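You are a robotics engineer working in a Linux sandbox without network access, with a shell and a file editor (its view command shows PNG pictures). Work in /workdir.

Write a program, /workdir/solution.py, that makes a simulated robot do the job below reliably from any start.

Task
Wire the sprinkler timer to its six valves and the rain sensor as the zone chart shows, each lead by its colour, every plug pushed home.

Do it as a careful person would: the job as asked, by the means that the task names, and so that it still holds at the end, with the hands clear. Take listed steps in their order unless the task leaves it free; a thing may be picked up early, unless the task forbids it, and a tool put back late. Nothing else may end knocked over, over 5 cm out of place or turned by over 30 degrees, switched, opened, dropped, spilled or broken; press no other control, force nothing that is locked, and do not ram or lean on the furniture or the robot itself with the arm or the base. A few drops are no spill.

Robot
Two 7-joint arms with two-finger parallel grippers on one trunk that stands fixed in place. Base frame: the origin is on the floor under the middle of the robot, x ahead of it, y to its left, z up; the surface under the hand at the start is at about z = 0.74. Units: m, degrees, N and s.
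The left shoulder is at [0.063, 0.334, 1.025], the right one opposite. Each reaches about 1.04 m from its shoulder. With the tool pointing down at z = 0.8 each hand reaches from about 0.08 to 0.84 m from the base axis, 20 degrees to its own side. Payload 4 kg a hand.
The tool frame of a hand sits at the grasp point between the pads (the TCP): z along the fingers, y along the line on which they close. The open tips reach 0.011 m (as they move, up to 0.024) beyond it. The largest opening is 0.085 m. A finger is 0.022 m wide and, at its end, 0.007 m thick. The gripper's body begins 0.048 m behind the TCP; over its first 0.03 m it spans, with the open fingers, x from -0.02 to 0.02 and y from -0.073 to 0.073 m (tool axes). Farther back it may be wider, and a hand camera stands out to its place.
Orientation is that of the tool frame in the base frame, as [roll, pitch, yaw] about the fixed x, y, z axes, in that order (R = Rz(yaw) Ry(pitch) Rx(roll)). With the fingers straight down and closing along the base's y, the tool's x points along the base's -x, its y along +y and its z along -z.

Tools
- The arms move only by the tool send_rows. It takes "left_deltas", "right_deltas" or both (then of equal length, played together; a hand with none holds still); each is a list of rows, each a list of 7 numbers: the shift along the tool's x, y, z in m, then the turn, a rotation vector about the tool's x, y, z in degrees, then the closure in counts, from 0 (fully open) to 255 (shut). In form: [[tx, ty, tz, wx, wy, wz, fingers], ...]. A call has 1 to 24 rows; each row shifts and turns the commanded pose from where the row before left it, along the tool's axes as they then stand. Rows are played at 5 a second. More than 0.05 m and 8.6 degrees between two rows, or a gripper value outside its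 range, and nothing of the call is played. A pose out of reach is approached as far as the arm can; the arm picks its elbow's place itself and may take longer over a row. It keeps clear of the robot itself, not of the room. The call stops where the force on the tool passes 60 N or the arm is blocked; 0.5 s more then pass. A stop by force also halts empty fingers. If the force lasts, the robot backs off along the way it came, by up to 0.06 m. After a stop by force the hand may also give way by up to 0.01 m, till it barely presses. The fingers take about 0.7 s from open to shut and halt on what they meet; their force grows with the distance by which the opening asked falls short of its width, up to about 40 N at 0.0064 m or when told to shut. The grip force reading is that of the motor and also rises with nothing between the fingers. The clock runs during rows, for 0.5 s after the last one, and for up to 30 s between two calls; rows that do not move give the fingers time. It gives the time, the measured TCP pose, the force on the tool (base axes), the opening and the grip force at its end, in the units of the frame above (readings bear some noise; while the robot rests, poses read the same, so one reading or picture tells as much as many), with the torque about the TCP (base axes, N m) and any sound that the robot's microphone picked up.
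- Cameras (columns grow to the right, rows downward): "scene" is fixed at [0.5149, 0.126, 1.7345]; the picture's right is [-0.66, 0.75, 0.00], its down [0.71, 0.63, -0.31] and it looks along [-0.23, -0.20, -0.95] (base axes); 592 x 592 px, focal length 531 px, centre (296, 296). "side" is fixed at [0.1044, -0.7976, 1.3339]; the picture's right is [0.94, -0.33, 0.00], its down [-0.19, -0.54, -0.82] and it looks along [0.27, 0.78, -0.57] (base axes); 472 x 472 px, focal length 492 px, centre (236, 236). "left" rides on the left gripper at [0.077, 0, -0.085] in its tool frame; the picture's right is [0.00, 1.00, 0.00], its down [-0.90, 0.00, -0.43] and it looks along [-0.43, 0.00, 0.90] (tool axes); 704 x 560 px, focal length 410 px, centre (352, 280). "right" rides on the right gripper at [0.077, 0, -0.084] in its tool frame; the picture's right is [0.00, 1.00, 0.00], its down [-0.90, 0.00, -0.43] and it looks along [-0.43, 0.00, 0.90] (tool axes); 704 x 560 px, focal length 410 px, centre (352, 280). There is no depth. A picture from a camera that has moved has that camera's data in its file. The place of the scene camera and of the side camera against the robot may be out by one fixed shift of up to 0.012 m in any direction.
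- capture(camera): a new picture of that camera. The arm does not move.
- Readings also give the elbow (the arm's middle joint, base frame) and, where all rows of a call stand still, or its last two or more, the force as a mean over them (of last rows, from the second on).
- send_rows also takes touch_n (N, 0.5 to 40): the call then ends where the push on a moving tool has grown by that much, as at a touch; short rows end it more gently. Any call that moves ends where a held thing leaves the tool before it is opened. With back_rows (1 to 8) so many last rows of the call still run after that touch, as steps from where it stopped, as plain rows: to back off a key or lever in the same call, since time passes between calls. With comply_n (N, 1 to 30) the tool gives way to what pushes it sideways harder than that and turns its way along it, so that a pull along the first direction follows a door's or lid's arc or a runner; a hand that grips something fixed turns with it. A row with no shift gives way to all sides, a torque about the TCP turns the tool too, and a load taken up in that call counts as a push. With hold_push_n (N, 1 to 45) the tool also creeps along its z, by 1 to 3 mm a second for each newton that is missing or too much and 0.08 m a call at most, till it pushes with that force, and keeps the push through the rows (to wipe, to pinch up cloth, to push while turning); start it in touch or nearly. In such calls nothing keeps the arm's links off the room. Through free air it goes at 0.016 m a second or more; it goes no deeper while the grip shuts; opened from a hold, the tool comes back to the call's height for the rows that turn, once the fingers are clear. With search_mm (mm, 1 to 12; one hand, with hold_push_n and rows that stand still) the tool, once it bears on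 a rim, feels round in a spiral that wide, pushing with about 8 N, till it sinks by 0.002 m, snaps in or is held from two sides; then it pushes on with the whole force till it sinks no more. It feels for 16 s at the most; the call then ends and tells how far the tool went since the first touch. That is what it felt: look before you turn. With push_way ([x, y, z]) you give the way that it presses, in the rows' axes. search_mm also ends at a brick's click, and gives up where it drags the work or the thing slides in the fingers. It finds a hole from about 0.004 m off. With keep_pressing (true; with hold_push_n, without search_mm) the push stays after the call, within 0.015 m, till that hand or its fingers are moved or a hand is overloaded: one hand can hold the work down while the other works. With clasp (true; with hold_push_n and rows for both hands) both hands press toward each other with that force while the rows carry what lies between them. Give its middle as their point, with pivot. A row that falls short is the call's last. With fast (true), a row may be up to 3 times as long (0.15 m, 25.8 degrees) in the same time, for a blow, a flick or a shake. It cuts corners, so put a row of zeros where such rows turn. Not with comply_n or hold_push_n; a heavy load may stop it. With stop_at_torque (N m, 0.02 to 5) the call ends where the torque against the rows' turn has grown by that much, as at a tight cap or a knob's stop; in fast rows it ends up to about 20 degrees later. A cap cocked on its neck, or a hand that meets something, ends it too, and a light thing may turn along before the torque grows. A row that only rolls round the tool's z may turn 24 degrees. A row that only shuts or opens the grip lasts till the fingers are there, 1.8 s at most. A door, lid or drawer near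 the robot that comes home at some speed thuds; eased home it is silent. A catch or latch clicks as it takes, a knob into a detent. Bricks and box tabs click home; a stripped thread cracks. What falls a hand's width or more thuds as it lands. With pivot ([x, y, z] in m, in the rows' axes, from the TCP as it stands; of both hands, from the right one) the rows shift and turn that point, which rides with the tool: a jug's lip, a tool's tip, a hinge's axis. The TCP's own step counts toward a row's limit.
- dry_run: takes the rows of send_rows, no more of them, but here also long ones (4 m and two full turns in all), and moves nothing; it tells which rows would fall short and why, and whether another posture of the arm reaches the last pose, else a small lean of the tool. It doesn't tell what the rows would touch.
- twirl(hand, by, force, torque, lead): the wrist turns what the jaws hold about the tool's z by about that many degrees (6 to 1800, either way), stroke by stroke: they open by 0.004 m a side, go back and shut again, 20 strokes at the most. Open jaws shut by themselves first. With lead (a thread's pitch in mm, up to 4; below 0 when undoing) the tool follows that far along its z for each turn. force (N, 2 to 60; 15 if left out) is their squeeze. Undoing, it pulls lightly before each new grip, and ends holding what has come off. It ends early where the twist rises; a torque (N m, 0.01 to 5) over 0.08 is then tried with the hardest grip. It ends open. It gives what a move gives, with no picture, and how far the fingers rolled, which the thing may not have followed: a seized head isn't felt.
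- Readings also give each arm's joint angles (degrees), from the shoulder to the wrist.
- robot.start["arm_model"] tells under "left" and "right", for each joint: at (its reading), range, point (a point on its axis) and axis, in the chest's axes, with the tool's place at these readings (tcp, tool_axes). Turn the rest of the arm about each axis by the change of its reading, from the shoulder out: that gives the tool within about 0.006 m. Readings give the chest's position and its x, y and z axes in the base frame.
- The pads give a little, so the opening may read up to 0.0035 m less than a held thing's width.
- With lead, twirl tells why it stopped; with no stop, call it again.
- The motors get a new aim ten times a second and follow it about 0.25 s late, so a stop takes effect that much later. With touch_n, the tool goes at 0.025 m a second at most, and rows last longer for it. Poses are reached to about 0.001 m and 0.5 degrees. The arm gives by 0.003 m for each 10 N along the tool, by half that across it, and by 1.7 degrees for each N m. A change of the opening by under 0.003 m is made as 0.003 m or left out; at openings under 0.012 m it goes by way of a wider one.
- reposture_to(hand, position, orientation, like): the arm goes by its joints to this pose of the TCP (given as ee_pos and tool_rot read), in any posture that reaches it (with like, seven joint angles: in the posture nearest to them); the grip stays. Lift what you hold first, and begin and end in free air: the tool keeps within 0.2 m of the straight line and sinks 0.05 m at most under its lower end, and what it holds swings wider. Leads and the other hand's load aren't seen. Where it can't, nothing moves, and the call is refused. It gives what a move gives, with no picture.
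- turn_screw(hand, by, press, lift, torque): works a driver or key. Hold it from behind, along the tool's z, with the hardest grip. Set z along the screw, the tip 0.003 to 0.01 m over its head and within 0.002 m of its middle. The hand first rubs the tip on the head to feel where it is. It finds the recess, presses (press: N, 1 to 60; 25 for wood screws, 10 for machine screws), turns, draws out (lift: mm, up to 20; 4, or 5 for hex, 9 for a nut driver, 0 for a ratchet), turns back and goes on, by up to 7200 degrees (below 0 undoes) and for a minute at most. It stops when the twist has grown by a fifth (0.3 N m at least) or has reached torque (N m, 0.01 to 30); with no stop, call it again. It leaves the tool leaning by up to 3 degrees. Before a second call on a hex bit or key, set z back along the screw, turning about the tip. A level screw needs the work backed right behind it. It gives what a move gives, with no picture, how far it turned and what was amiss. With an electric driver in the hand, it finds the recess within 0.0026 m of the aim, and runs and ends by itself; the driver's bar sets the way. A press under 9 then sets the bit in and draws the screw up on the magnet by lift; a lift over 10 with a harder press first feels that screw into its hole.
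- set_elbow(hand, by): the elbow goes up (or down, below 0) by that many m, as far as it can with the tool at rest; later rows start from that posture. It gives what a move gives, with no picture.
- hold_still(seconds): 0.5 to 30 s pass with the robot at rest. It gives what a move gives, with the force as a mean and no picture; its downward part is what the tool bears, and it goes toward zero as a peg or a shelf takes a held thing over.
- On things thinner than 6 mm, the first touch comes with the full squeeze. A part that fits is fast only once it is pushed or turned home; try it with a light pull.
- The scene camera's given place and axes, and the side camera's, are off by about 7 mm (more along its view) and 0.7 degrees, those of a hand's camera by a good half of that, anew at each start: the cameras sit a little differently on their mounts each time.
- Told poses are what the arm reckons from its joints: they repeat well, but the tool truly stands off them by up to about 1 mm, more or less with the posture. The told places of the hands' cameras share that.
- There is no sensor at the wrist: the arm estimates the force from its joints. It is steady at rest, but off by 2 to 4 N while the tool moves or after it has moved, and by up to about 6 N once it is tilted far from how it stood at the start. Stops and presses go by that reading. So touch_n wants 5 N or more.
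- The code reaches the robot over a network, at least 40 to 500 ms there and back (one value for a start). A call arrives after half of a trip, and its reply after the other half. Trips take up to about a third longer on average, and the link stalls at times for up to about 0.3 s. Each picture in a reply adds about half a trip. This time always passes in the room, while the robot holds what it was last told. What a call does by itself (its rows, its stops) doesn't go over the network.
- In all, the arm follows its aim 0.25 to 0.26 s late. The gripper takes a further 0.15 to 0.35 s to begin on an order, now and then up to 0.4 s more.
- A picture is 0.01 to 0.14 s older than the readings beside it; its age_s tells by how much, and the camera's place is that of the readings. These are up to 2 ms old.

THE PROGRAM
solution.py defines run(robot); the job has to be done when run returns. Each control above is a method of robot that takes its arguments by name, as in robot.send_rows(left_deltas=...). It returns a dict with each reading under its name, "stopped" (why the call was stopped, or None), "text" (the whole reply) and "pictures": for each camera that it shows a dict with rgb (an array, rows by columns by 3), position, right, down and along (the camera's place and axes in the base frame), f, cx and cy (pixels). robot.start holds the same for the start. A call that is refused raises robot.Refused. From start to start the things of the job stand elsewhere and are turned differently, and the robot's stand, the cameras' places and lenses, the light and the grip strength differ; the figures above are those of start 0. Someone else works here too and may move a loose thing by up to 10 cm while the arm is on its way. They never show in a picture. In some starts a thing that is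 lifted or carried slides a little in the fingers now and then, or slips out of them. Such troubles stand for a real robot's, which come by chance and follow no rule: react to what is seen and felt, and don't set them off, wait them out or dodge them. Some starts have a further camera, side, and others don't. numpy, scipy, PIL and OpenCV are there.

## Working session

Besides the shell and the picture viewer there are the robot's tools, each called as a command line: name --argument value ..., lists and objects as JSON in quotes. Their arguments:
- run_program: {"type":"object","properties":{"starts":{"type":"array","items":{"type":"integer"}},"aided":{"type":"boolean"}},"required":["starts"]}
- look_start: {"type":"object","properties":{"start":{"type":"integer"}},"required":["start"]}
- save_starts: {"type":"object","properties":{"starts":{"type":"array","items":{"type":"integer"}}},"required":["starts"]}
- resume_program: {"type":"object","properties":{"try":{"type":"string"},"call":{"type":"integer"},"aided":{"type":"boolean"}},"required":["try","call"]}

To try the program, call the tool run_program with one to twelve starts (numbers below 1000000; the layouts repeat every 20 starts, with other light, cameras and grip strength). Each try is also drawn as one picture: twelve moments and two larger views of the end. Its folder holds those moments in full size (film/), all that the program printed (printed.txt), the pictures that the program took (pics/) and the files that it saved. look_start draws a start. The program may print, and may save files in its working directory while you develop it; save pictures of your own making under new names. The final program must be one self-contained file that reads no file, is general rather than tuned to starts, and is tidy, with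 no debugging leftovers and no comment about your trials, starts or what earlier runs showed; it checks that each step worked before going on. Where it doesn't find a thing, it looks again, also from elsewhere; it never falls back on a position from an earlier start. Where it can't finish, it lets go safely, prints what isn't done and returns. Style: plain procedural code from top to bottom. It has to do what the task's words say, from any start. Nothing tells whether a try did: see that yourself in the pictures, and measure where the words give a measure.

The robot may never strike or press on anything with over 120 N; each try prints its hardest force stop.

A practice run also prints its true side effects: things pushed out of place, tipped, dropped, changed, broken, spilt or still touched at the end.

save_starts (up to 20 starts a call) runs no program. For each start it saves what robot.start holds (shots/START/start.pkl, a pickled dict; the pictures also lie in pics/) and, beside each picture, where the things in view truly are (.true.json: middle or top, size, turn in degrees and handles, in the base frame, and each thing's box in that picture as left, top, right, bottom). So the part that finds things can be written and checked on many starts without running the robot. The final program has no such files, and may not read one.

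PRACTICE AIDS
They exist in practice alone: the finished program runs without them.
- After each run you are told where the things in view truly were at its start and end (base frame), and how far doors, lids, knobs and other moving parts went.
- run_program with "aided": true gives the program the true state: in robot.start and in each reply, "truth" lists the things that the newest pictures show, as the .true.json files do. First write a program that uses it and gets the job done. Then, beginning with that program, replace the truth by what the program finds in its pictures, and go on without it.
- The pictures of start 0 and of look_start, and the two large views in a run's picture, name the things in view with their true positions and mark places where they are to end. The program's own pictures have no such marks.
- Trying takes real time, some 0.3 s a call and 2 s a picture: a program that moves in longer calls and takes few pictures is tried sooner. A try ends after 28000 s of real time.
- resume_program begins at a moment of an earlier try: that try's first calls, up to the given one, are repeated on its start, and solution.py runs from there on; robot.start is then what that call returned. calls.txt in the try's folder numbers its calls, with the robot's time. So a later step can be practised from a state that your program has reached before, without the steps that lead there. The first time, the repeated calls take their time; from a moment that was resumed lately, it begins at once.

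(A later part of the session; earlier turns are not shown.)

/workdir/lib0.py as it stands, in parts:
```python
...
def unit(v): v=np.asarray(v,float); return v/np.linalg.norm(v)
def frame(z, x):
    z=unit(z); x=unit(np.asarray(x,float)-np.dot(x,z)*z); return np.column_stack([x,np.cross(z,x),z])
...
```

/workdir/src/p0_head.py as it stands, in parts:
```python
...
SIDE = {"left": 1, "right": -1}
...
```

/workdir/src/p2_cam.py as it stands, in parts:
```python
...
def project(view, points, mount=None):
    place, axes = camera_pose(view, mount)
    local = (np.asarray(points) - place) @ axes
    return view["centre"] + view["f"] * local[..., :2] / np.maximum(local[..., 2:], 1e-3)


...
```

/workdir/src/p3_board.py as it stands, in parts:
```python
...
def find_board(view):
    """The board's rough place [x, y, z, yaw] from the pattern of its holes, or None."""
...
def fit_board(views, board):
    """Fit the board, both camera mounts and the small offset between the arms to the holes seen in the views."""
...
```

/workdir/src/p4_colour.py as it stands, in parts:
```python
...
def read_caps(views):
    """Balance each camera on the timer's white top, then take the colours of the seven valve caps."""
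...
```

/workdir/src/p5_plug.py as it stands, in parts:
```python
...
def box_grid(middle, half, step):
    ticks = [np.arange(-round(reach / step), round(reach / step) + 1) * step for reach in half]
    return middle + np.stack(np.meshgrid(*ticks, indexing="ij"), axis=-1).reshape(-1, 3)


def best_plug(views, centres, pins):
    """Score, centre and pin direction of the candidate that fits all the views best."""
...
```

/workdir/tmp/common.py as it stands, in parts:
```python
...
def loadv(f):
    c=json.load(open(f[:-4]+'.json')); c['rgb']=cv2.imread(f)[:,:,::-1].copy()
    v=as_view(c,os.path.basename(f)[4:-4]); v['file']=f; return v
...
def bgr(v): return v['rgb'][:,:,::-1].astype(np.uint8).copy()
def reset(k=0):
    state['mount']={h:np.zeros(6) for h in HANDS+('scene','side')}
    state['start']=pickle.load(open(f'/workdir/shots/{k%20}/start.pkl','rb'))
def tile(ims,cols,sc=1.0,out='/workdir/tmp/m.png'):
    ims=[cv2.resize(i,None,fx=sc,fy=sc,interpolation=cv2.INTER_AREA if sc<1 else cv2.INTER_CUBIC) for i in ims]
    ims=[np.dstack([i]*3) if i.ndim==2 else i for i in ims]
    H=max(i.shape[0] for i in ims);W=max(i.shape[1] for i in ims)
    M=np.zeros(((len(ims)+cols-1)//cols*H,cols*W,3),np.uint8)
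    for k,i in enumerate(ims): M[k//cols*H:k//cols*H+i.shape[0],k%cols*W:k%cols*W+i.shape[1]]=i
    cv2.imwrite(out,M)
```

```bash
cd /workdir && cat src/p7_steps.py src/t_run.py src/dbg.py; cat tmp/common.py
```

```text
# ---------------------------------------------------------------- the steps for one lead

def rise(robot, hand, height, speed=0.15):
    place, axes = pose(hand)
    return place[2] > height - 0.01 or move(robot, {hand: (np.append(place[:2], height), axes)}, speed)


def park(robot, hand):
    rise(robot, hand, 1.03)
    rest = np.array([0.42, 0.36 * SIDE[hand], 1.08])
    return np.linalg.norm(pose(hand)[0] - rest) < 0.01 or swing(robot, hand, rest, frame(-Z, X))


def seat_of(lead, end):
    """Where the middle of a plug is when it is home in the lead's port or valve."""
    return socket_points(state["board"][lead["taker"]])[lead[end]] + 0.012 * Z


def pick(robot, lead):
    feeder, taker, side = lead["feeder"], lead["taker"], SIDE[lead["feeder"]]
    board = state["board"][feeder]
    park(robot, taker)
    swing(robot, feeder, np.array([board[0], board[1] + 0.30 * side, 1.0]), frame(-Z, side * Y))
    set_fingers(robot, feeder, NARROW)
    view = mark_colour(look(robot, feeder), lead["colour"], 0.35)
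    plugs = lying_plugs(view, np.array([board[0], board[1] + 0.33 * side, board[2] + 0.0155]), 0.22)
    dbg("PLUGS", plugs)
    plugs.sort(key=lambda plug: lying_grip(feeder, *plug[1:])[0] + plug[1][0])
    _, centre, pin = plugs[0]
    lead["meeting"] = side_meeting(feeder, plugs[-1][1])
    lean, grip = lying_grip(feeder, centre, pin)
    dbg('LEAN', lean)
    move(robot, {feeder: shifted(grip, 0.12 * Z + 0.07 * side * np.cross(Z, pin))})
    swing(robot, taker, *shifted(rear_grip(*lead["meeting"]), -0.24 * side * Y + 0.14 * Z))
    views = [mark_colour(look(robot, feeder), lead["colour"], 0.22)]
    move(robot, {feeder: shifted(grip, 0.07 * Z)})
    views.append(mark_colour(look(robot, feeder), lead["colour"], 0.2))
    score, near, pin = lying_plugs(views[1], centre, 0.012)[0]
    score2, centre2, pin2 = best_plug(views, box_grid(near, (0.005, 0.008, 0.012), 0.001),
                                      [turn(Z, angle) @ pin for angle in (-3, 0, 3)])
    dbg("NEAR", score, near, pin, (near - centre) * 1000, "STEREO", score2, (centre2 - near) * 1000)
    lean, grip = lying_grip(feeder, near, pin)
    move(robot, {feeder: shifted(grip, 0.018 * Z)})
    move(robot, {feeder: grip}, 0.03, touch_n=14)
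    dbg("TOUCH", (pose(feeder)[0] - grip[0]) * 1000)
    set_fingers(robot, feeder, SHUT)
    move(robot, {feeder: shifted(pose(feeder), 0.125 * Z - 0.02 * pin)}, 0.12)
    look(robot, feeder)
    return has_plug(feeder)


def hand_over(robot, lead, centre, pin, ahead):
    feeder, taker = lead["feeder"], lead["taker"]
    grip = shifted(rear_grip(centre, pin, ahead), (state["board"][taker] - state["board"][feeder])[:3])
    state["fingers"][taker] = 100
    move(robot, {taker: backed(grip, 0.06)})
    look(robot, taker)
    move(robot, {taker: grip}, 0.06)
    set_fingers(robot, taker, SHUT)
    dbg("   forceA", state["reading"][feeder + "_contact_force"], "rel", (pose(feeder)[0] - pose(taker)[0]) @ pose(taker)[1] * 1000)
    if not has_plug(taker):
        return False
    set_fingers(robot, feeder, NARROW)
    move(robot, {feeder: backed(pose(feeder), 0.11)}, 0.12)
    look(robot, feeder)
    look(robot, taker)
    return has_plug(taker)


def first_handover(robot, lead):
    centre, pin, ahead = lead["meeting"]
    move(robot, {lead["feeder"]: pick_grip(centre, pin, crosswise(lead["feeder"], ahead))}, 0.12)
    look(robot, lead["feeder"])
    move(robot, {lead["taker"]: shifted(backed(rear_grip(centre, pin, ahead), 0.06), 0.09 * Z)})
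    return hand_over(robot, lead, centre, pin, ahead)


def catch(robot, lead):
    feeder, taker = lead["feeder"], lead["taker"]
    centre, pin, ahead = lead["meeting"]
    across, holding = crosswise(feeder, ahead), rear_grip(centre, pin, ahead)
    guess = centre - HANG_BEHIND * ahead - 0.011 * Z
    state["fingers"][feeder] = 0
    move(robot, {feeder: shifted(backed(catch_grip(guess, -Z, across), 0.11), 0.075 * Z)})
    move(robot, {taker: shifted(holding, 0.125 * Z)}, 0.06)
    look(robot, feeder)
    move(robot, {taker: shifted(holding, 0.168 * Z)}, 0.005)
    move(robot, {taker: shifted(holding, 0.28 * Z)}, 0.05)
    view = mark_colour(look(robot, feeder), lead["colour"], 0.2)
    pins = [unit(lean * ahead - Z) for lean in (-0.15, -0.07, 0, 0.07, 0.15)]
    score, found, _ = best_plug([view], guess + box_grid(0, (0.05, 0, 0.025), 0.001) @ frame(Z, ahead).T, pins)
    dbg("DANGLE", score, "guess", guess, "across", across, None if found is None else (found - guess) @ frame(Z, ahead) * 1000)
    found = guess if score < 0.75 else found
    grip = catch_grip(found, -Z, across)
    move(robot, {feeder: backed(grip, 0.06)}, 0.1)
    look(robot, feeder)
    move(robot, {feeder: grip}, 0.08)
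    set_fingers(robot, feeder, SHUT)
    look(robot, feeder)
    return has_plug(feeder)


def insert(robot, lead, end, ahead):
    taker = lead["taker"]
    still = [0, 0, 0, 0, 0, 0, SHUT]
    for attempt in range(2):
        home = rear_grip(seat_of(lead, end), -Z, ahead)
        move(robot, {taker: shifted(home, 0.052 * Z)}, 0.1)
        look(robot, taker)
        move(robot, {taker: shifted(home, 0.018 * Z)}, 0.06)
        reply = note(robot.send_rows(**{taker + "_deltas": [still] * 3}, hold_push_n=40, search_mm=5))
        dbg("SEAT", attempt, (pose(taker)[0] - home[0]) * 1000, "snap" in reply["text"], reply[lead["feeder"] + "_contact_force"])
        if "snap" not in reply["text"] and -0.004 < (pose(taker)[0] - home[0])[2] < 0.013:
            reply = note(robot.send_rows(**{taker + "_deltas": [still] * 8}, hold_push_n=45))
            dbg("PUSH", attempt, (pose(taker)[0] - home[0]) * 1000, "snap" in reply["text"])
        if "snap" in reply["text"]:
            set_fingers(robot, taker, NARROW)
            move(robot, {taker: shifted(pose(taker), 0.04 * Z)}, 0.06)
            move(robot, {taker: (np.append(home[0][:2], 1.0), home[1])}, 0.15)
            return True
        look(robot, taker)
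        move(robot, {taker: shifted(pose(taker), 0.04 * Z)}, 0.06)
    return False


def plug_port(robot, lead):
    feeder, taker = lead["feeder"], lead["taker"]
    seat = seat_of(lead, "port")
    centre, pin, ahead = lead["high"] = high_meeting(feeder, seat)
    holding = catch_grip(centre, pin, crosswise(feeder, ahead, pin))
    caught = pose(feeder)[0]
    move(robot, {feeder: (np.append(caught[:2], holding[0][2]), turn(pose(feeder)[1][:, 1], 40) @ pose(feeder)[1])}, 0.1)
    move(robot, {taker: rear_grip(seat + 0.24 * Z, turn(np.cross(ahead, Z), 10) @ -Z, ahead),
                 feeder: shifted(holding, -0.02 * ahead)}, 0.1)
    follow_board(look(robot, taker))
    move(robot, {taker: rear_grip(seat + 0.11 * Z, -Z, ahead), feeder: holding}, 0.1)
    return insert(robot, lead, "port", ahead)


def second_handover(robot, lead):
    centre, pin, ahead = lead["high"]
    taker, across = lead["taker"], crosswise(lead["feeder"], ahead)
    move(robot, {taker: rear_grip(seat_of(lead, "port") + 0.06 * across + 0.3 * Z, pin - Z, ahead)})
    follow_board(look(robot, taker))
    move(robot, {taker: backed(rear_grip(centre, pin, ahead), 0.11)})
    return hand_over(robot, lead, centre, pin, ahead)


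def plug_valve(robot, lead):
    feeder, taker = lead["feeder"], lead["taker"]
    move(robot, {feeder: shifted(pose(feeder), 0.14 * SIDE[feeder] * Y)})
    ahead = heading(state["board"][taker][3])
    move(robot, {taker: rear_grip(seat_of(lead, "valve") + 0.17 * Z, -Z, ahead)}, 0.1)
    return insert(robot, lead, "valve", ahead)


def survey(robot):
    park(robot,'right')
    v=look_at(robot,'left',np.array([0.43,-0.04,0.80]),0.42,180,25)
    b=find_board(v); print('BOARD',b)
    c=np.array([b[0],b[1],0.80])
    chart=look_at(robot,'left',c+0.26*X+0.05*Z,0.42,180,50)
    vs=[v]+[look_at(robot,'left',c,0.31,az,25) for az in (-90,0,90)]
    park(robot,'left')
    vs+=[look_at(robot,'right',c,0.31,az,25) for az in (-90,0,90)]
    print(fit_board(vs+[chart],b),state['board'],state['mount'])
    read_caps(vs)
    state['face']=(vs[2],state['board']['left'])
    state['chart']=read_chart(chart); print(state['chart'])


def run(robot):
    robot=Spy(robot)
    state.update(start=robot.start, reading=robot.start, mount={h:np.zeros(6) for h in HANDS},fingers={h:0 for h in HANDS})
    survey(robot)
    park(robot,'right')
    for A,valve in (('right',5),('right',1),('right',4),('left',3),('left',6),('left',0),('left',2)):
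        lead=dict(feeder=A,taker=OTHER[A],colour=valve,valve=7+valve,port=state['chart'].index(valve))
        state['colour']=['red','green','yellow','blue','orange','purple','white'][valve]
        print('==== LEAD',state['colour'])
        if not all(print('-- ',step.__name__) or step(robot,lead) for step in (pick,first_handover,catch,plug_port,second_handover,plug_valve)):
            print('FAILED'); break
        move(robot,{lead['taker']:(np.array([state['board'][A][0]+0.035,state['board'][A][1],1.03]),pose(lead['taker'])[1])})
        look(robot,lead['taker'])
    for h in HANDS: park(robot,h)
    print((' '*100+'\n')*40)

np.set_printoptions(precision=4, suppress=True, linewidth=200)
class Spy:
    def __init__(self, robot):
        self.robot, self.start, self.Refused, self.n = robot, robot.start, robot.Refused, 0
    def __getattr__(self, name):
        def call(**kw):
            try:
                r = getattr(self.robot, name)(**kw)
            except self.Refused as e:
                print('   REFUSED', name, str(e)[:200], {k: np.round(v, 2) if k != 'hand' else v for k, v in kw.items() if 'deltas' not in k}); raise
            self.n += 1
            if name == 'capture':
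                print(f'  #{self.n} capture', kw['camera'])
                if 'truth' in r and state.get('colour'):
                    ts = [t for t in r['truth'] if t['name'] == state['colour'] + ' plug']
                    rel = [(h[0], np.round((t['centre'] - pose(h)[0]) @ pose(h)[1] * 1000).tolist()) for t in ts for h in HANDS if state['fingers'][h] == SHUT and np.linalg.norm(t['centre'] - pose(h)[0]) < 0.05]
                    print('        T', [(t['centre'], t.get('tilt')) for t in ts], 'INHAND', rel)
                return r
            hs = [kw['hand']] if 'hand' in kw else [h for h in HANDS if h + '_deltas' in kw]
            ex = [l[:140] for l in r['text'].split('\n') if not l.startswith(('left_', 'right_', 'chest', 'time_s')) and 'joints allow' not in l]
            for h in hs:
                print(f'  #{self.n} {r["time_s"]} {name[:4]} {h[0]}', r[h + '_ee_pos'], [round(v) for v in r[h + '_tool_rot']], 'F', r[h + '_contact_force'], 'w', r[h + '_width'], 'q', [round(v) for v in r[h + '_joint angles']], ex or '')
            return r
        return call

def dbg(*a): print(*[np.round(x,4) if isinstance(x,(float,np.floating)) else x for x in a])

import pickle,time,glob,json,sys,os
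for f in sorted(glob.glob('/workdir/src/p[0-9]*.py'))+['/workdir/src/dbg.py']: exec(open(f).read())
def loadv(f):
    c=json.load(open(f[:-4]+'.json')); c['rgb']=cv2.imread(f)[:,:,::-1].copy()
    v=as_view(c,os.path.basename(f)[4:-4]); v['file']=f; return v
def pics(run): return [f for f in sorted(glob.glob(f'/workdir/runs/{run}/pics/*.png')) if '/000_' not in f]
def bgr(v): return v['rgb'][:,:,::-1].astype(np.uint8).copy()
def reset(k=0):
    state['mount']={h:np.zeros(6) for h in HANDS+('scene','side')}
    state['start']=pickle.load(open(f'/workdir/shots/{k%20}/start.pkl','rb'))
def tile(ims,cols,sc=1.0,out='/workdir/tmp/m.png'):
    ims=[cv2.resize(i,None,fx=sc,fy=sc,interpolation=cv2.INTER_AREA if sc<1 else cv2.INTER_CUBIC) for i in ims]
    ims=[np.dstack([i]*3) if i.ndim==2 else i for i in ims]
    H=max(i.shape[0] for i in ims);W=max(i.shape[1] for i in ims)
    M=np.zeros(((len(ims)+cols-1)//cols*H,cols*W,3),np.uint8)
    for k,i in enumerate(ims): M[k//cols*H:k//cols*H+i.shape[0],k%cols*W:k%cols*W+i.shape[1]]=i
    cv2.imwrite(out,M)
```

View /workdir/start0/pics/000_scene.png

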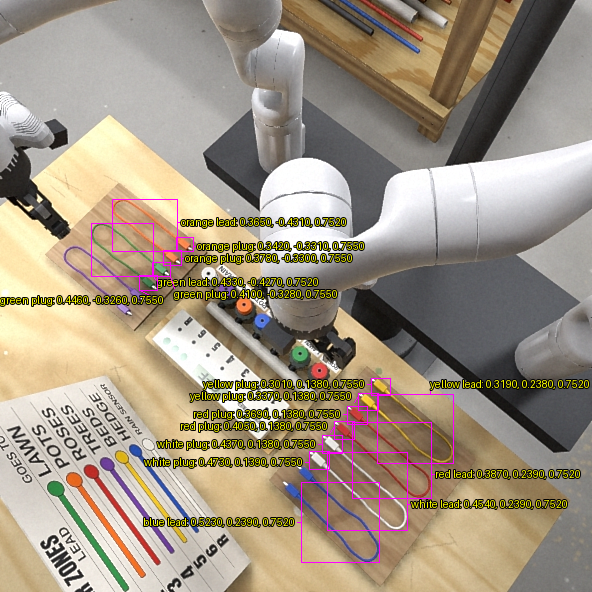

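```bash
cd /workdir && ls runs keep keep/* | head -80; ls keep/016_start22/pics | head -100; cat src/t_x.py
```

```text
keep:
016_start22
016_start38
016_start45
016_start47

keep/016_start22:
calls.txt
film
film.png
pics
printed.txt
solution.py

keep/016_start38:
calls.txt
film
film.png
pics
printed.txt
solution.py

keep/016_start45:
calls.txt
film
film.png
pics
printed.txt
solution.py

keep/016_start47:
calls.txt
film
film.png
pics
printed.txt
solution.py

runs:
002_start0
003_start0
004_start0
005_start0
006_start0
007_start0
008_start0
009_start0
009_start10
009_start17
009_start9
010_start0
010_start10
011_start0
011_start16
011_start9
012_start0
012_start11
012_start16
012_start9
013_start22
013_start36
013_start38
013_start39
014_start38
015_start38
016_start22
016_start38
016_start45
016_start47
000_left.json
000_left.png
000_right.json
000_right.png
000_scene.json
000_scene.png
000_side.json
000_side.png
006_left.json
006_left.png
010_left.json
010_left.png
014_left.json
014_left.png
018_left.json
018_left.png
022_left.json
022_left.png
029_right.json
029_right.png
033_right.json
033_right.png
037_right.json
037_right.png
044_left.json
044_left.png
049_left.json
049_left.png
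051_left.json
051_left.png
057_left.json
057_left.png
060_left.json
060_left.png
063_right.json
063_right.png
069_left.json
069_left.png
070_right.json
070_right.png
075_left.json
075_left.png
080_left.json
080_left.png
082_left.json
082_left.png
086_left.json
086_left.png
090_right.json
090_right.png
093_right.json
093_right.png
101_right.json
101_right.png
105_right.json
105_right.png
111_left.json
111_left.png
112_right.json
112_right.png
118_right.json
118_right.png
128_right.json
128_right.png
131_right.json
131_right.png
142_right.json
142_right.png
144_right.json
144_right.png
146_right.json
146_right.png
157_right.json
157_right.png
159_right.json
159_right.png
161_right.json
161_right.png
172_right.json
172_right.png
175_right.json
175_right.png
177_right.json
177_right.png
188_right.json
188_right.png
200_right.json
200_right.png
202_right.json
202_right.png
212_right.json
212_right.png
214_right.json
214_right.png
216_right.json
216_right.png
225_right.json
225_right.png
229_right.json
229_right.png

def survey(robot):
    park(robot,'right')
    v=look_at(robot,'left',np.array([0.43,-0.04,0.80]),0.42,180,25)
    b=find_board(v); print('BOARD',b)
    c=np.array([b[0],b[1],0.80])
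    chart=look_at(robot,'left',c+0.26*X+0.05*Z,0.42,180,50)
    vs=[v]+[look_at(robot,'left',c,0.31,az,25) for az in (-90,0,90)]
    park(robot,'left')
    vs+=[look_at(robot,'right',c,0.31,az,25) for az in (-90,0,90)]
    print(fit_board(vs+[chart],b),state['board'],state['mount'])
    read_caps(vs)
    state['face']=(vs[2],state['board']['left'])
    state['chart']=read_chart(chart); print(state['chart'])



def trials(robot,lead):
    B=lead['taker']; ahead=heading(state['board'][B][3]); still=[0,0,0,0,0,0,SHUT]
    raw=robot.robot
    def rows(r,**k): return note(raw.send_rows(**{B+'_deltas':r},**k))
    def T():
        r=raw.capture(camera=B); t=min((t for t in r['truth'] if t['name']=='white plug'),key=lambda t:t['centre'][0])
        return t['centre'],t['foot_top_z'],t['tilt']
    move(robot,{lead['feeder']: shifted(pose(lead['feeder']), 0.14 * SIDE[lead['feeder']] * Y)})
    move(robot,{B: rear_grip(seat_of(lead, "valve") + 0.17 * Z, -Z, ahead)}, 0.1)
    for name,off in (('steps',0*X),('plain',0*X),('search',0*X),('plain',0.0015*Y),('comply',0.0015*Y),('fast',0*X)):
        home=rear_grip(seat_of(lead,'valve')+off,-Z,ahead)
        move(raw,{B:shifted(home,0.028*Z)},0.06); move(raw,{B:shifted(home,0.018*Z)},0.04)
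        out=[]; before=T()
        def say(r): out.append(f"{(pose(B)[0]-home[0])[2]*1000:.1f}:{r[B+'_contact_force'][2]:.0f}"+('SNAP' if 'snap' in r['text'] else '')+('POP' if 'pop' in r['text'] else ''))
        if name in('steps','comply'):
            for k in range(20):
                r=rows([[0,0,0.002,0,0,0,SHUT]],**({'comply_n':2} if name=='comply' else {})); say(r)
                if 'snap' in r['text'] or r[B+'_contact_force'][2]>46: break
        elif name=='plain': r=rows([still]*8,hold_push_n=45); say(r)
        elif name=='fast': r=rows([[0,0,0.005,0,0,0,SHUT]]*7); say(r)
        else: r=rows([still]*3,hold_push_n=40,search_mm=5); say(r)
        print('TRIAL',name,off,'hover',before[0],(pose(B)[0]-home[0])[:2]*1000,' '.join(out),r[B+'_contact_force'],T())
        if 'snap' not in r['text']: move(raw,{B:shifted(pose(B),0.04*Z)},0.06); continue
        set_fingers(raw,B,NARROW); rest=T()
        move(raw,{B:shifted(home,0.03*Z)},0.06); move(raw,{B:shifted(home,-off)},0.04)
        if name=='fast': print('REST',rest); break
        set_fingers(raw,B,SHUT); out=[]
        for k in range(9):
            r=rows([[0,0,-0.003,0,0,0,SHUT]]); say(r)
            if 'pop' in r['text']: break
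        print('REST',rest,'PULL',' '.join(out))
        if 'pop' not in r['text']: move(raw,{B:home},0.02); break
    set_fingers(raw,B,NARROW); rise(raw,B,1.0)
    return True

def run(robot):
    robot=Spy(robot)
    state.update(start=robot.start, reading=robot.start, mount={h:np.zeros(6) for h in HANDS},fingers={h:0 for h in HANDS})
    survey(robot)
    park(robot,'right')
    for A,valve in (('left',6),('right',5)):
        lead=dict(feeder=A,taker=OTHER[A],colour=valve,valve=7+valve,port=state['chart'].index(valve))
        state['colour']=['red','green','yellow','blue','orange','purple','white'][valve]
        print('==== LEAD',state['colour'])
        if not all(print('-- ',step.__name__) or step(robot,lead) for step in ((pick,first_handover,catch,plug_port,second_handover,trials) if valve==6 else (pick,first_handover,catch))):
            print('FAILED'); break
    print((' '*100+'\n')*40)
```

```bash
cd /workdir && cat > tmp/d1.py <<'EOF'
exec(open('/workdir/tmp/common.py').read())
ims=[]
for s in (22,38,45,47):
    fs=[f for f in sorted(glob.glob(f'/workdir/keep/016_start{s}/pics/*.png')) if '/000_' not in f]
    print(s,[os.path.basename(f) for f in fs[16:20]],[os.path.basename(f) for f in fs[-4:]])
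    ims+=[cv2.imread(f) for f in fs[16:20]]
tile(ims,4,0.6)
EOF
python tmp/d1.py; grep -h -A3 DANGLE keep/016_start*/printed.txt | cut -c1-220
```

```text
22 ['075_left.png', '080_left.png', '082_left.png', '086_left.png'] ['253_right.png', '257_right.png', '260_right.png', '263_right.png']
38 ['074_left.png', '079_left.png', '081_left.png', '085_left.png'] ['196_right.png', '200_right.png', '203_right.png', '206_right.png']
45 ['072_left.png', '078_left.png', '080_left.png', '083_left.png'] ['226_right.png', '231_right.png', '233_right.png', '236_right.png']
47 ['072_left.png', '078_left.png', '080_left.png', '083_left.png'] ['177_right.png', '182_right.png', '184_right.png', '187_right.png']
DANGLE 0.5786 guess [0.4238 0.0964 0.884 ] across [-0.1736 -0.9848  0.    ] [  4.  -0. -25.]
  #62 159.6 send l [0.4346, 0.16, 0.8706] [64, 90, -36] F [3.9, -3.7, 2.6] w 0.0849 q [-35, 73, -26, 100, -49, 76, -22] 
  #63 capture left
        T [([0.479, 0.088, 1.175], 54), ([0.419, 0.096, 0.881], 3)] INHAND [('r', [-2.0, -1.0, 18.0])]
--
DANGLE 0.9673 guess [ 0.4538 -0.3834  0.884 ] across [ 0.5736  0.8192 -0.    ] [ 3. -0. -4.]
  #124 432.4 send r [0.4191, -0.4377, 0.8655] [157, 90, -148] F [-0.6, -0.4, 0.7] w 0.0853 q [-79, 72, -22, 109, -51, 74, -14] 
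  #125 capture right
        T [] INHAND []
--
DANGLE 0.4974 guess [0.4107 0.239  0.884 ] across [ 0.2588 -0.9659  0.    ] [-6. -0. 23.]
  #61 155.0 send l [0.3935, 0.3015, 0.869] [139, 90, 64] F [-1.7, 0.2, 6.2] w 0.0851 q [-61, 71, -19, 115, -50, 73, -8] 
  #62 capture left
        T [([0.466, 0.254, 1.175], 55), ([0.408, 0.236, 0.881], 3)] INHAND [('r', [-1.0, 1.0, 19.0])]
--
DANGLE 0.9742 guess [ 0.4477 -0.2247  0.884 ] across [ 0.1736  0.9848 -0.    ] [ 0.  0. -3.]
  #122 354.4 send r [0.4373, -0.2883, 0.8668] [174, 90, -106] F [5.8, 3.9, -1.5] w 0.0851 q [-54, 71, -20, 106, -51, 77, -14] 
  #123 capture right
        T [] INHAND []
--
DANGLE 0.6171 guess [0.4537 0.0838 0.884 ] across [-0.1736 -0.9848  0.    ] [  8.  -0. -24.]
  #61 138.9 send l [0.4651, 0.1471, 0.8702] [44, 90, -55] F [0.3, -0.4, -1.0] w 0.0848 q [-32, 74, -27, 95, -50, 77, -26] 
  #62 capture left
        T [([0.511, 0.074, 1.176], 56), ([0.45, 0.082, 0.881], 3)] INHAND [('r', [-1.0, 0.0, 19.0])]
--
DANGLE 0.8875 guess [ 0.5025 -0.3723  0.884 ] across [ 0.7071  0.7071 -0.    ] [-1. -0. -1.]
  #123 345.1 send r [0.456, -0.4174, 0.8689] [-12, 90, 34] F [-1.6, 1.9, 0.0] w 0.0848 q [-71, 70, -14, 118, -70, 75, 2] 
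  #124 capture right
        T [] INHAND []
--
DANGLE 0.5911 guess [0.4724 0.1939 0.884 ] across [ 0.0872 -0.9962  0.    ] [ 24.   0. -16.]
  #61 145.1 send l [0.467, 0.2584, 0.8701] [147, 90, 62] F [0.7, 0.5, 0.1] w 0.0852 q [-47, 72, -22, 101, -52, 79, -19] 
  #62 capture left
        T [([0.529, 0.198, 1.175], 55), ([0.47, 0.19, 0.881], 3)] INHAND [('r', [-1.0, 0.0, 18.0])]
--
DANGLE 0.9838 guess [ 0.5068 -0.2771  0.884 ] across [ 0.2588  0.9659 -0.    ] [-3. -0. -2.]
  #122 304.7 send r [0.4875, -0.3385, 0.8675] [101, 90, 176] F [-1.3, 3.4, 0.4] w 0.0852 q [-57, 73, -24, 97, -50, 78, -23] 
  #123 capture right
        T [] INHAND []
```

View /workdir/tmp/m.png

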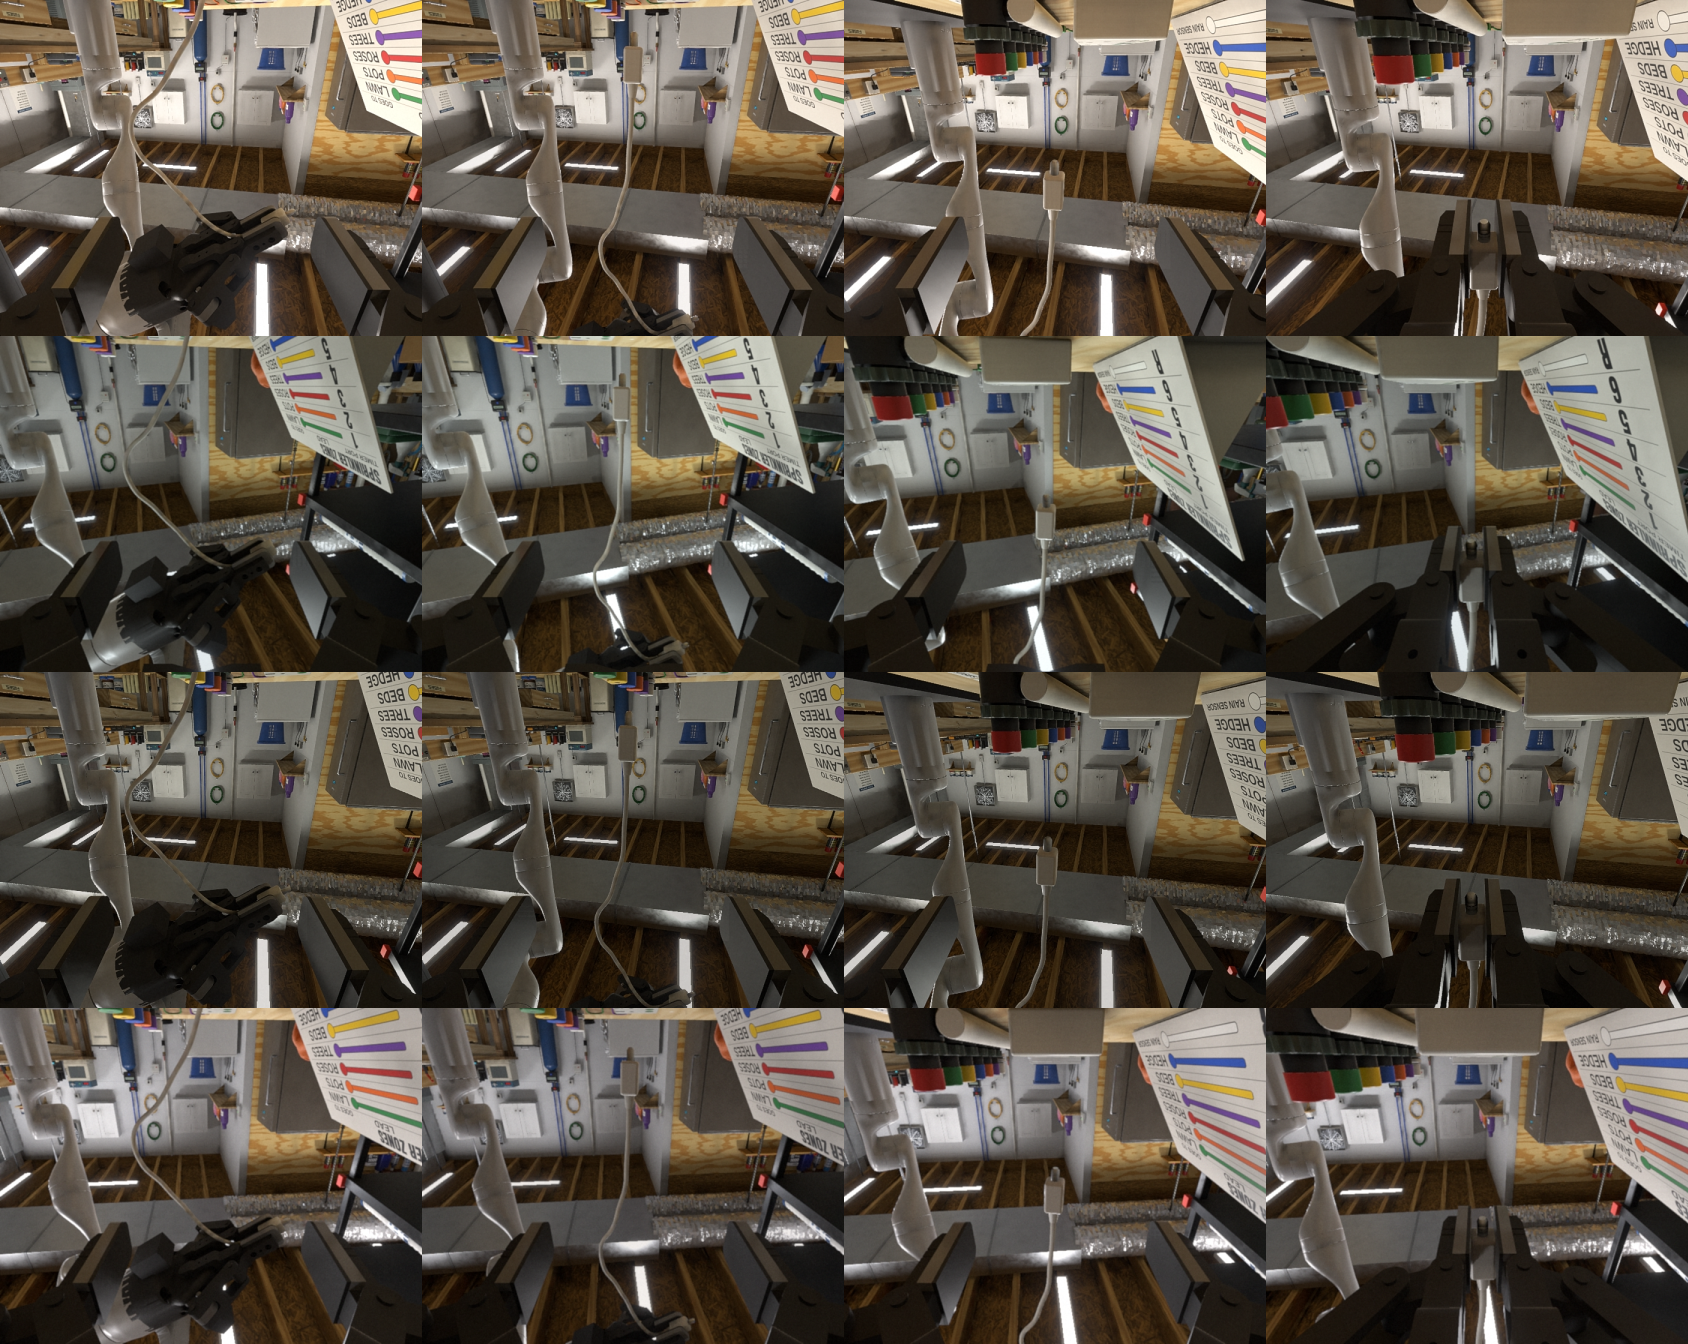

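```bash
cd /workdir && cat > tmp/d2.py <<'EOF'
exec(open('/workdir/tmp/common.py').read())
import re
ims=[]
for s in (22,38,45,47):
    reset(s)
    fs=[f for f in sorted(glob.glob(f'/workdir/keep/016_start{s}/pics/*.png')) if '/000_' not in f]
    vs=[loadv(f) for f in fs[:8]]
    b=find_board(vs[0]); fit_board(vs,b); read_caps([vs[0]]+vs[2:])
    txt=open(f'/workdir/keep/016_start{s}/printed.txt').read()
    D=re.findall(r'DANGLE \S+ guess \[(.*?)\] across \[(.*?)\]',txt)
    for (g,a),pair,valve in zip(D,(fs[16:18],fs[-4:-2]),(6,5)):
        guess=np.array(g.split(),float); across=np.array(a.split(),float)
        before,after=map(loadv,pair)
        ahead=np.cross(Z,across)*SIDE[after['hand']]
        A=np.log(cv2.GaussianBlur(after['rgb'],(0,0),1)+15); B=np.log(cv2.GaussianBlur(before['rgb'],(0,0),1)+15)
        d=A-B; med=np.median(d,axis=(0,1)); d-=med
        n=np.abs(d).max(axis=2)
        print(s,valve,med,np.percentile(n,[25,50,75]),np.linalg.norm(before['place']-after['place']))
        after['match']=cv2.GaussianBlur(np.clip((n-0.04)/0.1,0,1),(0,0),1.5)
        pins = [unit(lean * ahead - Z) for lean in (-0.15, -0.07, 0, 0.07, 0.15)]
        score, found, pin = best_plug([after], guess + box_grid(0, (0.05, 0, 0.025), 0.001) @ frame(Z, ahead).T, pins)
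        print('   ',score,found,(found - guess) @ frame(Z, ahead) * 1000)
        im=np.dstack([after['match']*255]*3).astype(np.uint8).copy()
        cv2.circle(im,tuple(project(after,found).astype(int).tolist()),3,(0,0,255),-1)
        ims+=[bgr(after)[:330,200:520],im[:330,200:520]]
tile(ims,4,1)
EOF
python tmp/d2.py
```

```text
22 6 [-0.0798 -0.0806 -0.0813] [0.0086 0.0196 0.0643] 0.0
    0.9963335190224073 [0.4208 0.0969 0.88  ] [-3. -0. -4.]
22 5 [-0.0058 -0.0063 -0.0066] [0.0077 0.0175 0.0532] 0.0
    0.9046211630866158 [ 0.4563 -0.3851  0.881 ] [ 3. -0. -3.]
38 6 [0.1185 0.1181 0.117 ] [0.011  0.0247 0.0701] 0.0
    0.9761238267178971 [0.4068 0.238  0.879 ] [-4.  0. -5.]
38 5 [0.0792 0.0784 0.0779] [0.009  0.0212 0.0639] 0.0
    0.9987844580566184 [ 0.4477 -0.2247  0.881 ] [ 0.  0. -3.]
45 6 [-0.0742 -0.0744 -0.0747] [0.0112 0.0228 0.0632] 9.999999999998899e-05
    0.9866486580079457 [0.4507 0.0843 0.879 ] [-3. -0. -5.]
45 5 [-0.0415 -0.0417 -0.0418] [0.0072 0.0157 0.0405] 0.00014142135623729392
    0.7043558189736991 [ 0.5018 -0.3716  0.882 ] [-1. -0. -2.]
47 6 [-0.1479 -0.1481 -0.1478] [0.013  0.0286 0.0879] 9.999999999998899e-05
    0.9194621198974502 [0.4684 0.1936 0.88  ] [-4. -0. -4.]
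47 5 [-0.03   -0.0313 -0.032 ] [0.0147 0.0302 0.0714] 9.999999999998899e-05
    0.9902548002909037 [ 0.5039 -0.2763  0.883 ] [-3.  0. -1.]
```

View /workdir/tmp/m.png

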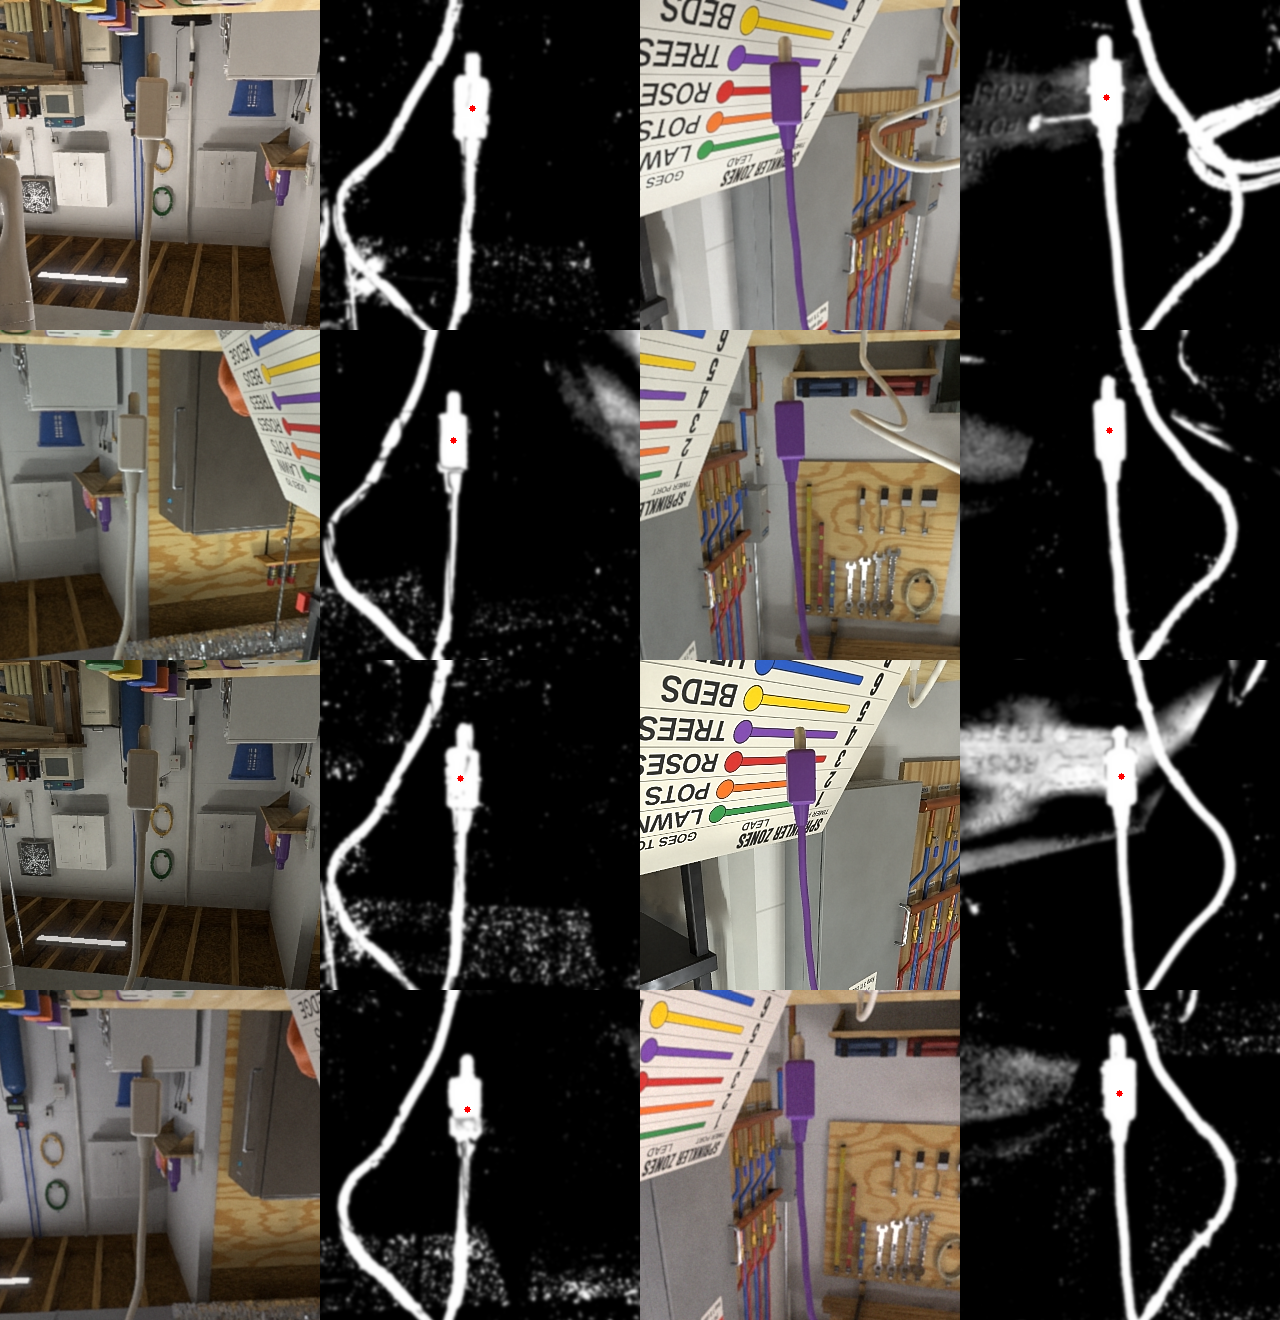

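```bash
cd /workdir && grep -h -E "TRIAL|REST" keep/016_start*/printed.txt | sed 's/np.float64//g' | cut -c1-330; grep -h -E "TRIAL|REST|PROBE" runs/014*/printed.txt runs/015*/printed.txt | cut -c1-300 | head -40
```

```text
TRIAL steps [0. 0. 0.] hover [0.323, -0.272, 0.845] [0.7363 1.3641] 16.0:1 13.6:1 12.5:3 11.9:5 9.9:6 9.1:8 8.2:13 7.4:17 4.0:13SNAP [-1.9, 4.1, 13.1] ([0.324, -0.27, 0.831], [0.809, 0.852], 0)
REST ([0.324, -0.27, 0.831], [0.809, 0.852], 0) PULL 0.9:-6 1.4:-12 4.5:-9 12.0:-1POP
TRIAL plain [0. 0. 0.] hover [0.323, -0.272, 0.847] [-0.3637  1.7641] 0.3:46SNAP [-8.9, -0.5, 46.4] ([0.324, -0.27, 0.83], [0.808, 0.852], 0)
REST ([0.324, -0.27, 0.83], [0.809, 0.852], 0) PULL 0.2:-7 1.8:-13 7.0:-4 12.5:-1POP
TRIAL search [0. 0. 0.] hover [0.324, -0.272, 0.848] [0.3363 1.5641] -0.0:1SNAP [-0.1, 0.0, 0.7] ([0.324, -0.27, 0.83], [0.809, 0.852], 0)
REST ([0.324, -0.27, 0.83], [0.809, 0.852], 0) PULL 0.6:-6 1.5:-12 4.0:-14 12.0:-1POP
TRIAL plain [0.     0.0015 0.    ] hover [0.324, -0.27, 0.849] [0.0363 0.2641] 0.3:44SNAP [-8.1, -3.1, 44.4] ([0.324, -0.27, 0.83], [0.809, 0.852], 0)
REST ([0.324, -0.27, 0.83], [0.809, 0.852], 0) PULL 0.8:-5 1.6:-12 4.2:-12 12.8:-1POP
TRIAL comply [0.     0.0015 0.    ] hover [0.324, -0.271, 0.847] [-0.3637  0.0641] 15.8:0 13.6:-0 11.7:-0 10.1:2 8.6:3 7.4:6 6.9:9 5.8:12 5.1:16 2.4:14 0.8:14SNAP [-0.4, -1.2, 13.5] ([0.323, -0.27, 0.83], [0.809, 0.852], 0)
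REST ([0.323, -0.27, 0.83], [0.809, 0.852], 0) PULL -0.0:-10 1.5:-14 7.7:-2POP
TRIAL fast [0. 0. 0.] hover [0.323, -0.271, 0.848] [0.4363 1.2641] -0.4:44SNAP [-5.9, 0.5, 43.6] ([0.324, -0.27, 0.83], [0.809, 0.852], 0)
REST ([0.324, -0.27, 0.83], [0.809, 0.852], 0)
TRIAL steps [0. 0. 0.] hover [0.322, -0.133, 0.844] [3.3815 0.2515] 16.4:-1 13.8:-0 13.1:2 13.1:8 13.1:12 13.1:17 13.1:22 13.1:28 13.1:33 13.1:38 12.7:41 12.3:44 11.7:48 [-2.2, -7.5, 48.5] ([0.324, -0.133, 0.839], [0.817, 0.862], 6)
TRIAL plain [0. 0. 0.] hover [0.32, -0.133, 0.847] [0.7815 0.3515] 4.7:45 [-4.6, -3.7, 44.8] ([0.321, -0.133, 0.833], [0.81, 0.855], 7)
TRIAL search [0. 0. 0.] hover [0.319, -0.135, 0.847] [-4.8185 -4.3485] 2.7:-1SNAP [0.0, 0.2, -0.8] ([0.316, -0.138, 0.831], [0.809, 0.853], 5)
REST ([0.316, -0.138, 0.831], [0.809, 0.853], 4) PULL 0.4:-5 0.1:-14 2.8:-12 9.7:-12 14.7:-13 18.3:-14 21.1:-15 23.5:-16 25.7:-17
TRIAL steps [0. 0. 0.] hover [0.418, -0.284, 0.841] [17.6026  3.3222] 16.9:3 16.8:6 16.8:11 16.8:16 16.8:20 16.7:24 16.3:28 15.8:32 15.6:34 14.9:37 14.2:39 13.6:42 12.4:43 11.4:44 9.7:44 7.7:43 5.6:41 3.7:39 1.0:37 -1.6:35 [17.2, 2.8, 35.2] ([0.435, -0.282, 0.833], [0.814, 0.851], 51)
TRIAL plain [0. 0. 0.] hover [0.419, -0.285, 0.854] [0.6026 0.1222] -7.9:40 [-7.2, -0.8, 40.1] ([0.42, -0.284, 0.829], [0.814, 0.844], 66)
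TRIAL search [0. 0. 0.] hover [0.42, -0.285, 0.854] [ 3.5026 -9.0778] -8.2:9 [2.3, 2.5, 9.0] ([0.423, -0.294, 0.829], [0.814, 0.844], 65)
TRIAL plain [0.     0.0015 0.    ] hover [0.42, -0.283, 0.856] [ 1.0026 -0.5778] -8.3:44 [-6.2, -2.8, 44.2] ([0.42, -0.284, 0.829], [0.814, 0.844], 66)
TRIAL comply [0.     0.0015 0.    ] hover [0.42, -0.283, 0.855] [0.8026 0.6222] 15.4:1 13.3:1 12.4:0 9.8:0 7.5:0 5.7:-0 3.6:-0 1.4:-0 -0.6:0 -1.9:0 -4.2:0 -6.7:1 -8.3:0 -8.3:5 -8.3:10 -8.3:14 -8.4:19 -8.4:24 -8.4:28 -8.4:33 [-5.8, -0.4, 32.7] ([0.42, -0.283, 0.829], [0.814, 0.844], 66)
TRIAL fast [0. 0. 0.] hover [0.42, -0.285, 0.856] [ 0.7026 -0.1778] -8.4:21 [-4.5, -1.6, 20.9] ([0.42, -0.285, 0.829], [0.814, 0.844], 66)
TRIAL steps [0. 0. 0.] hover [0.393, -0.174, 0.84] [1.8791 0.5926] 17.3:3 15.8:5 15.5:7 14.8:10 14.0:14 13.5:17 12.8:20 12.0:23 8.3:20SNAP [-1.9, -1.0, 19.8] ([0.394, -0.174, 0.831], [0.809, 0.853], 2)
REST ([0.394, -0.174, 0.831], [0.809, 0.853], 2) PULL -0.0:-8 1.6:-14 4.9:-14 12.6:-16 15.2:-16 18.4:-17 20.9:-16 23.7:-17 26.8:-17
```

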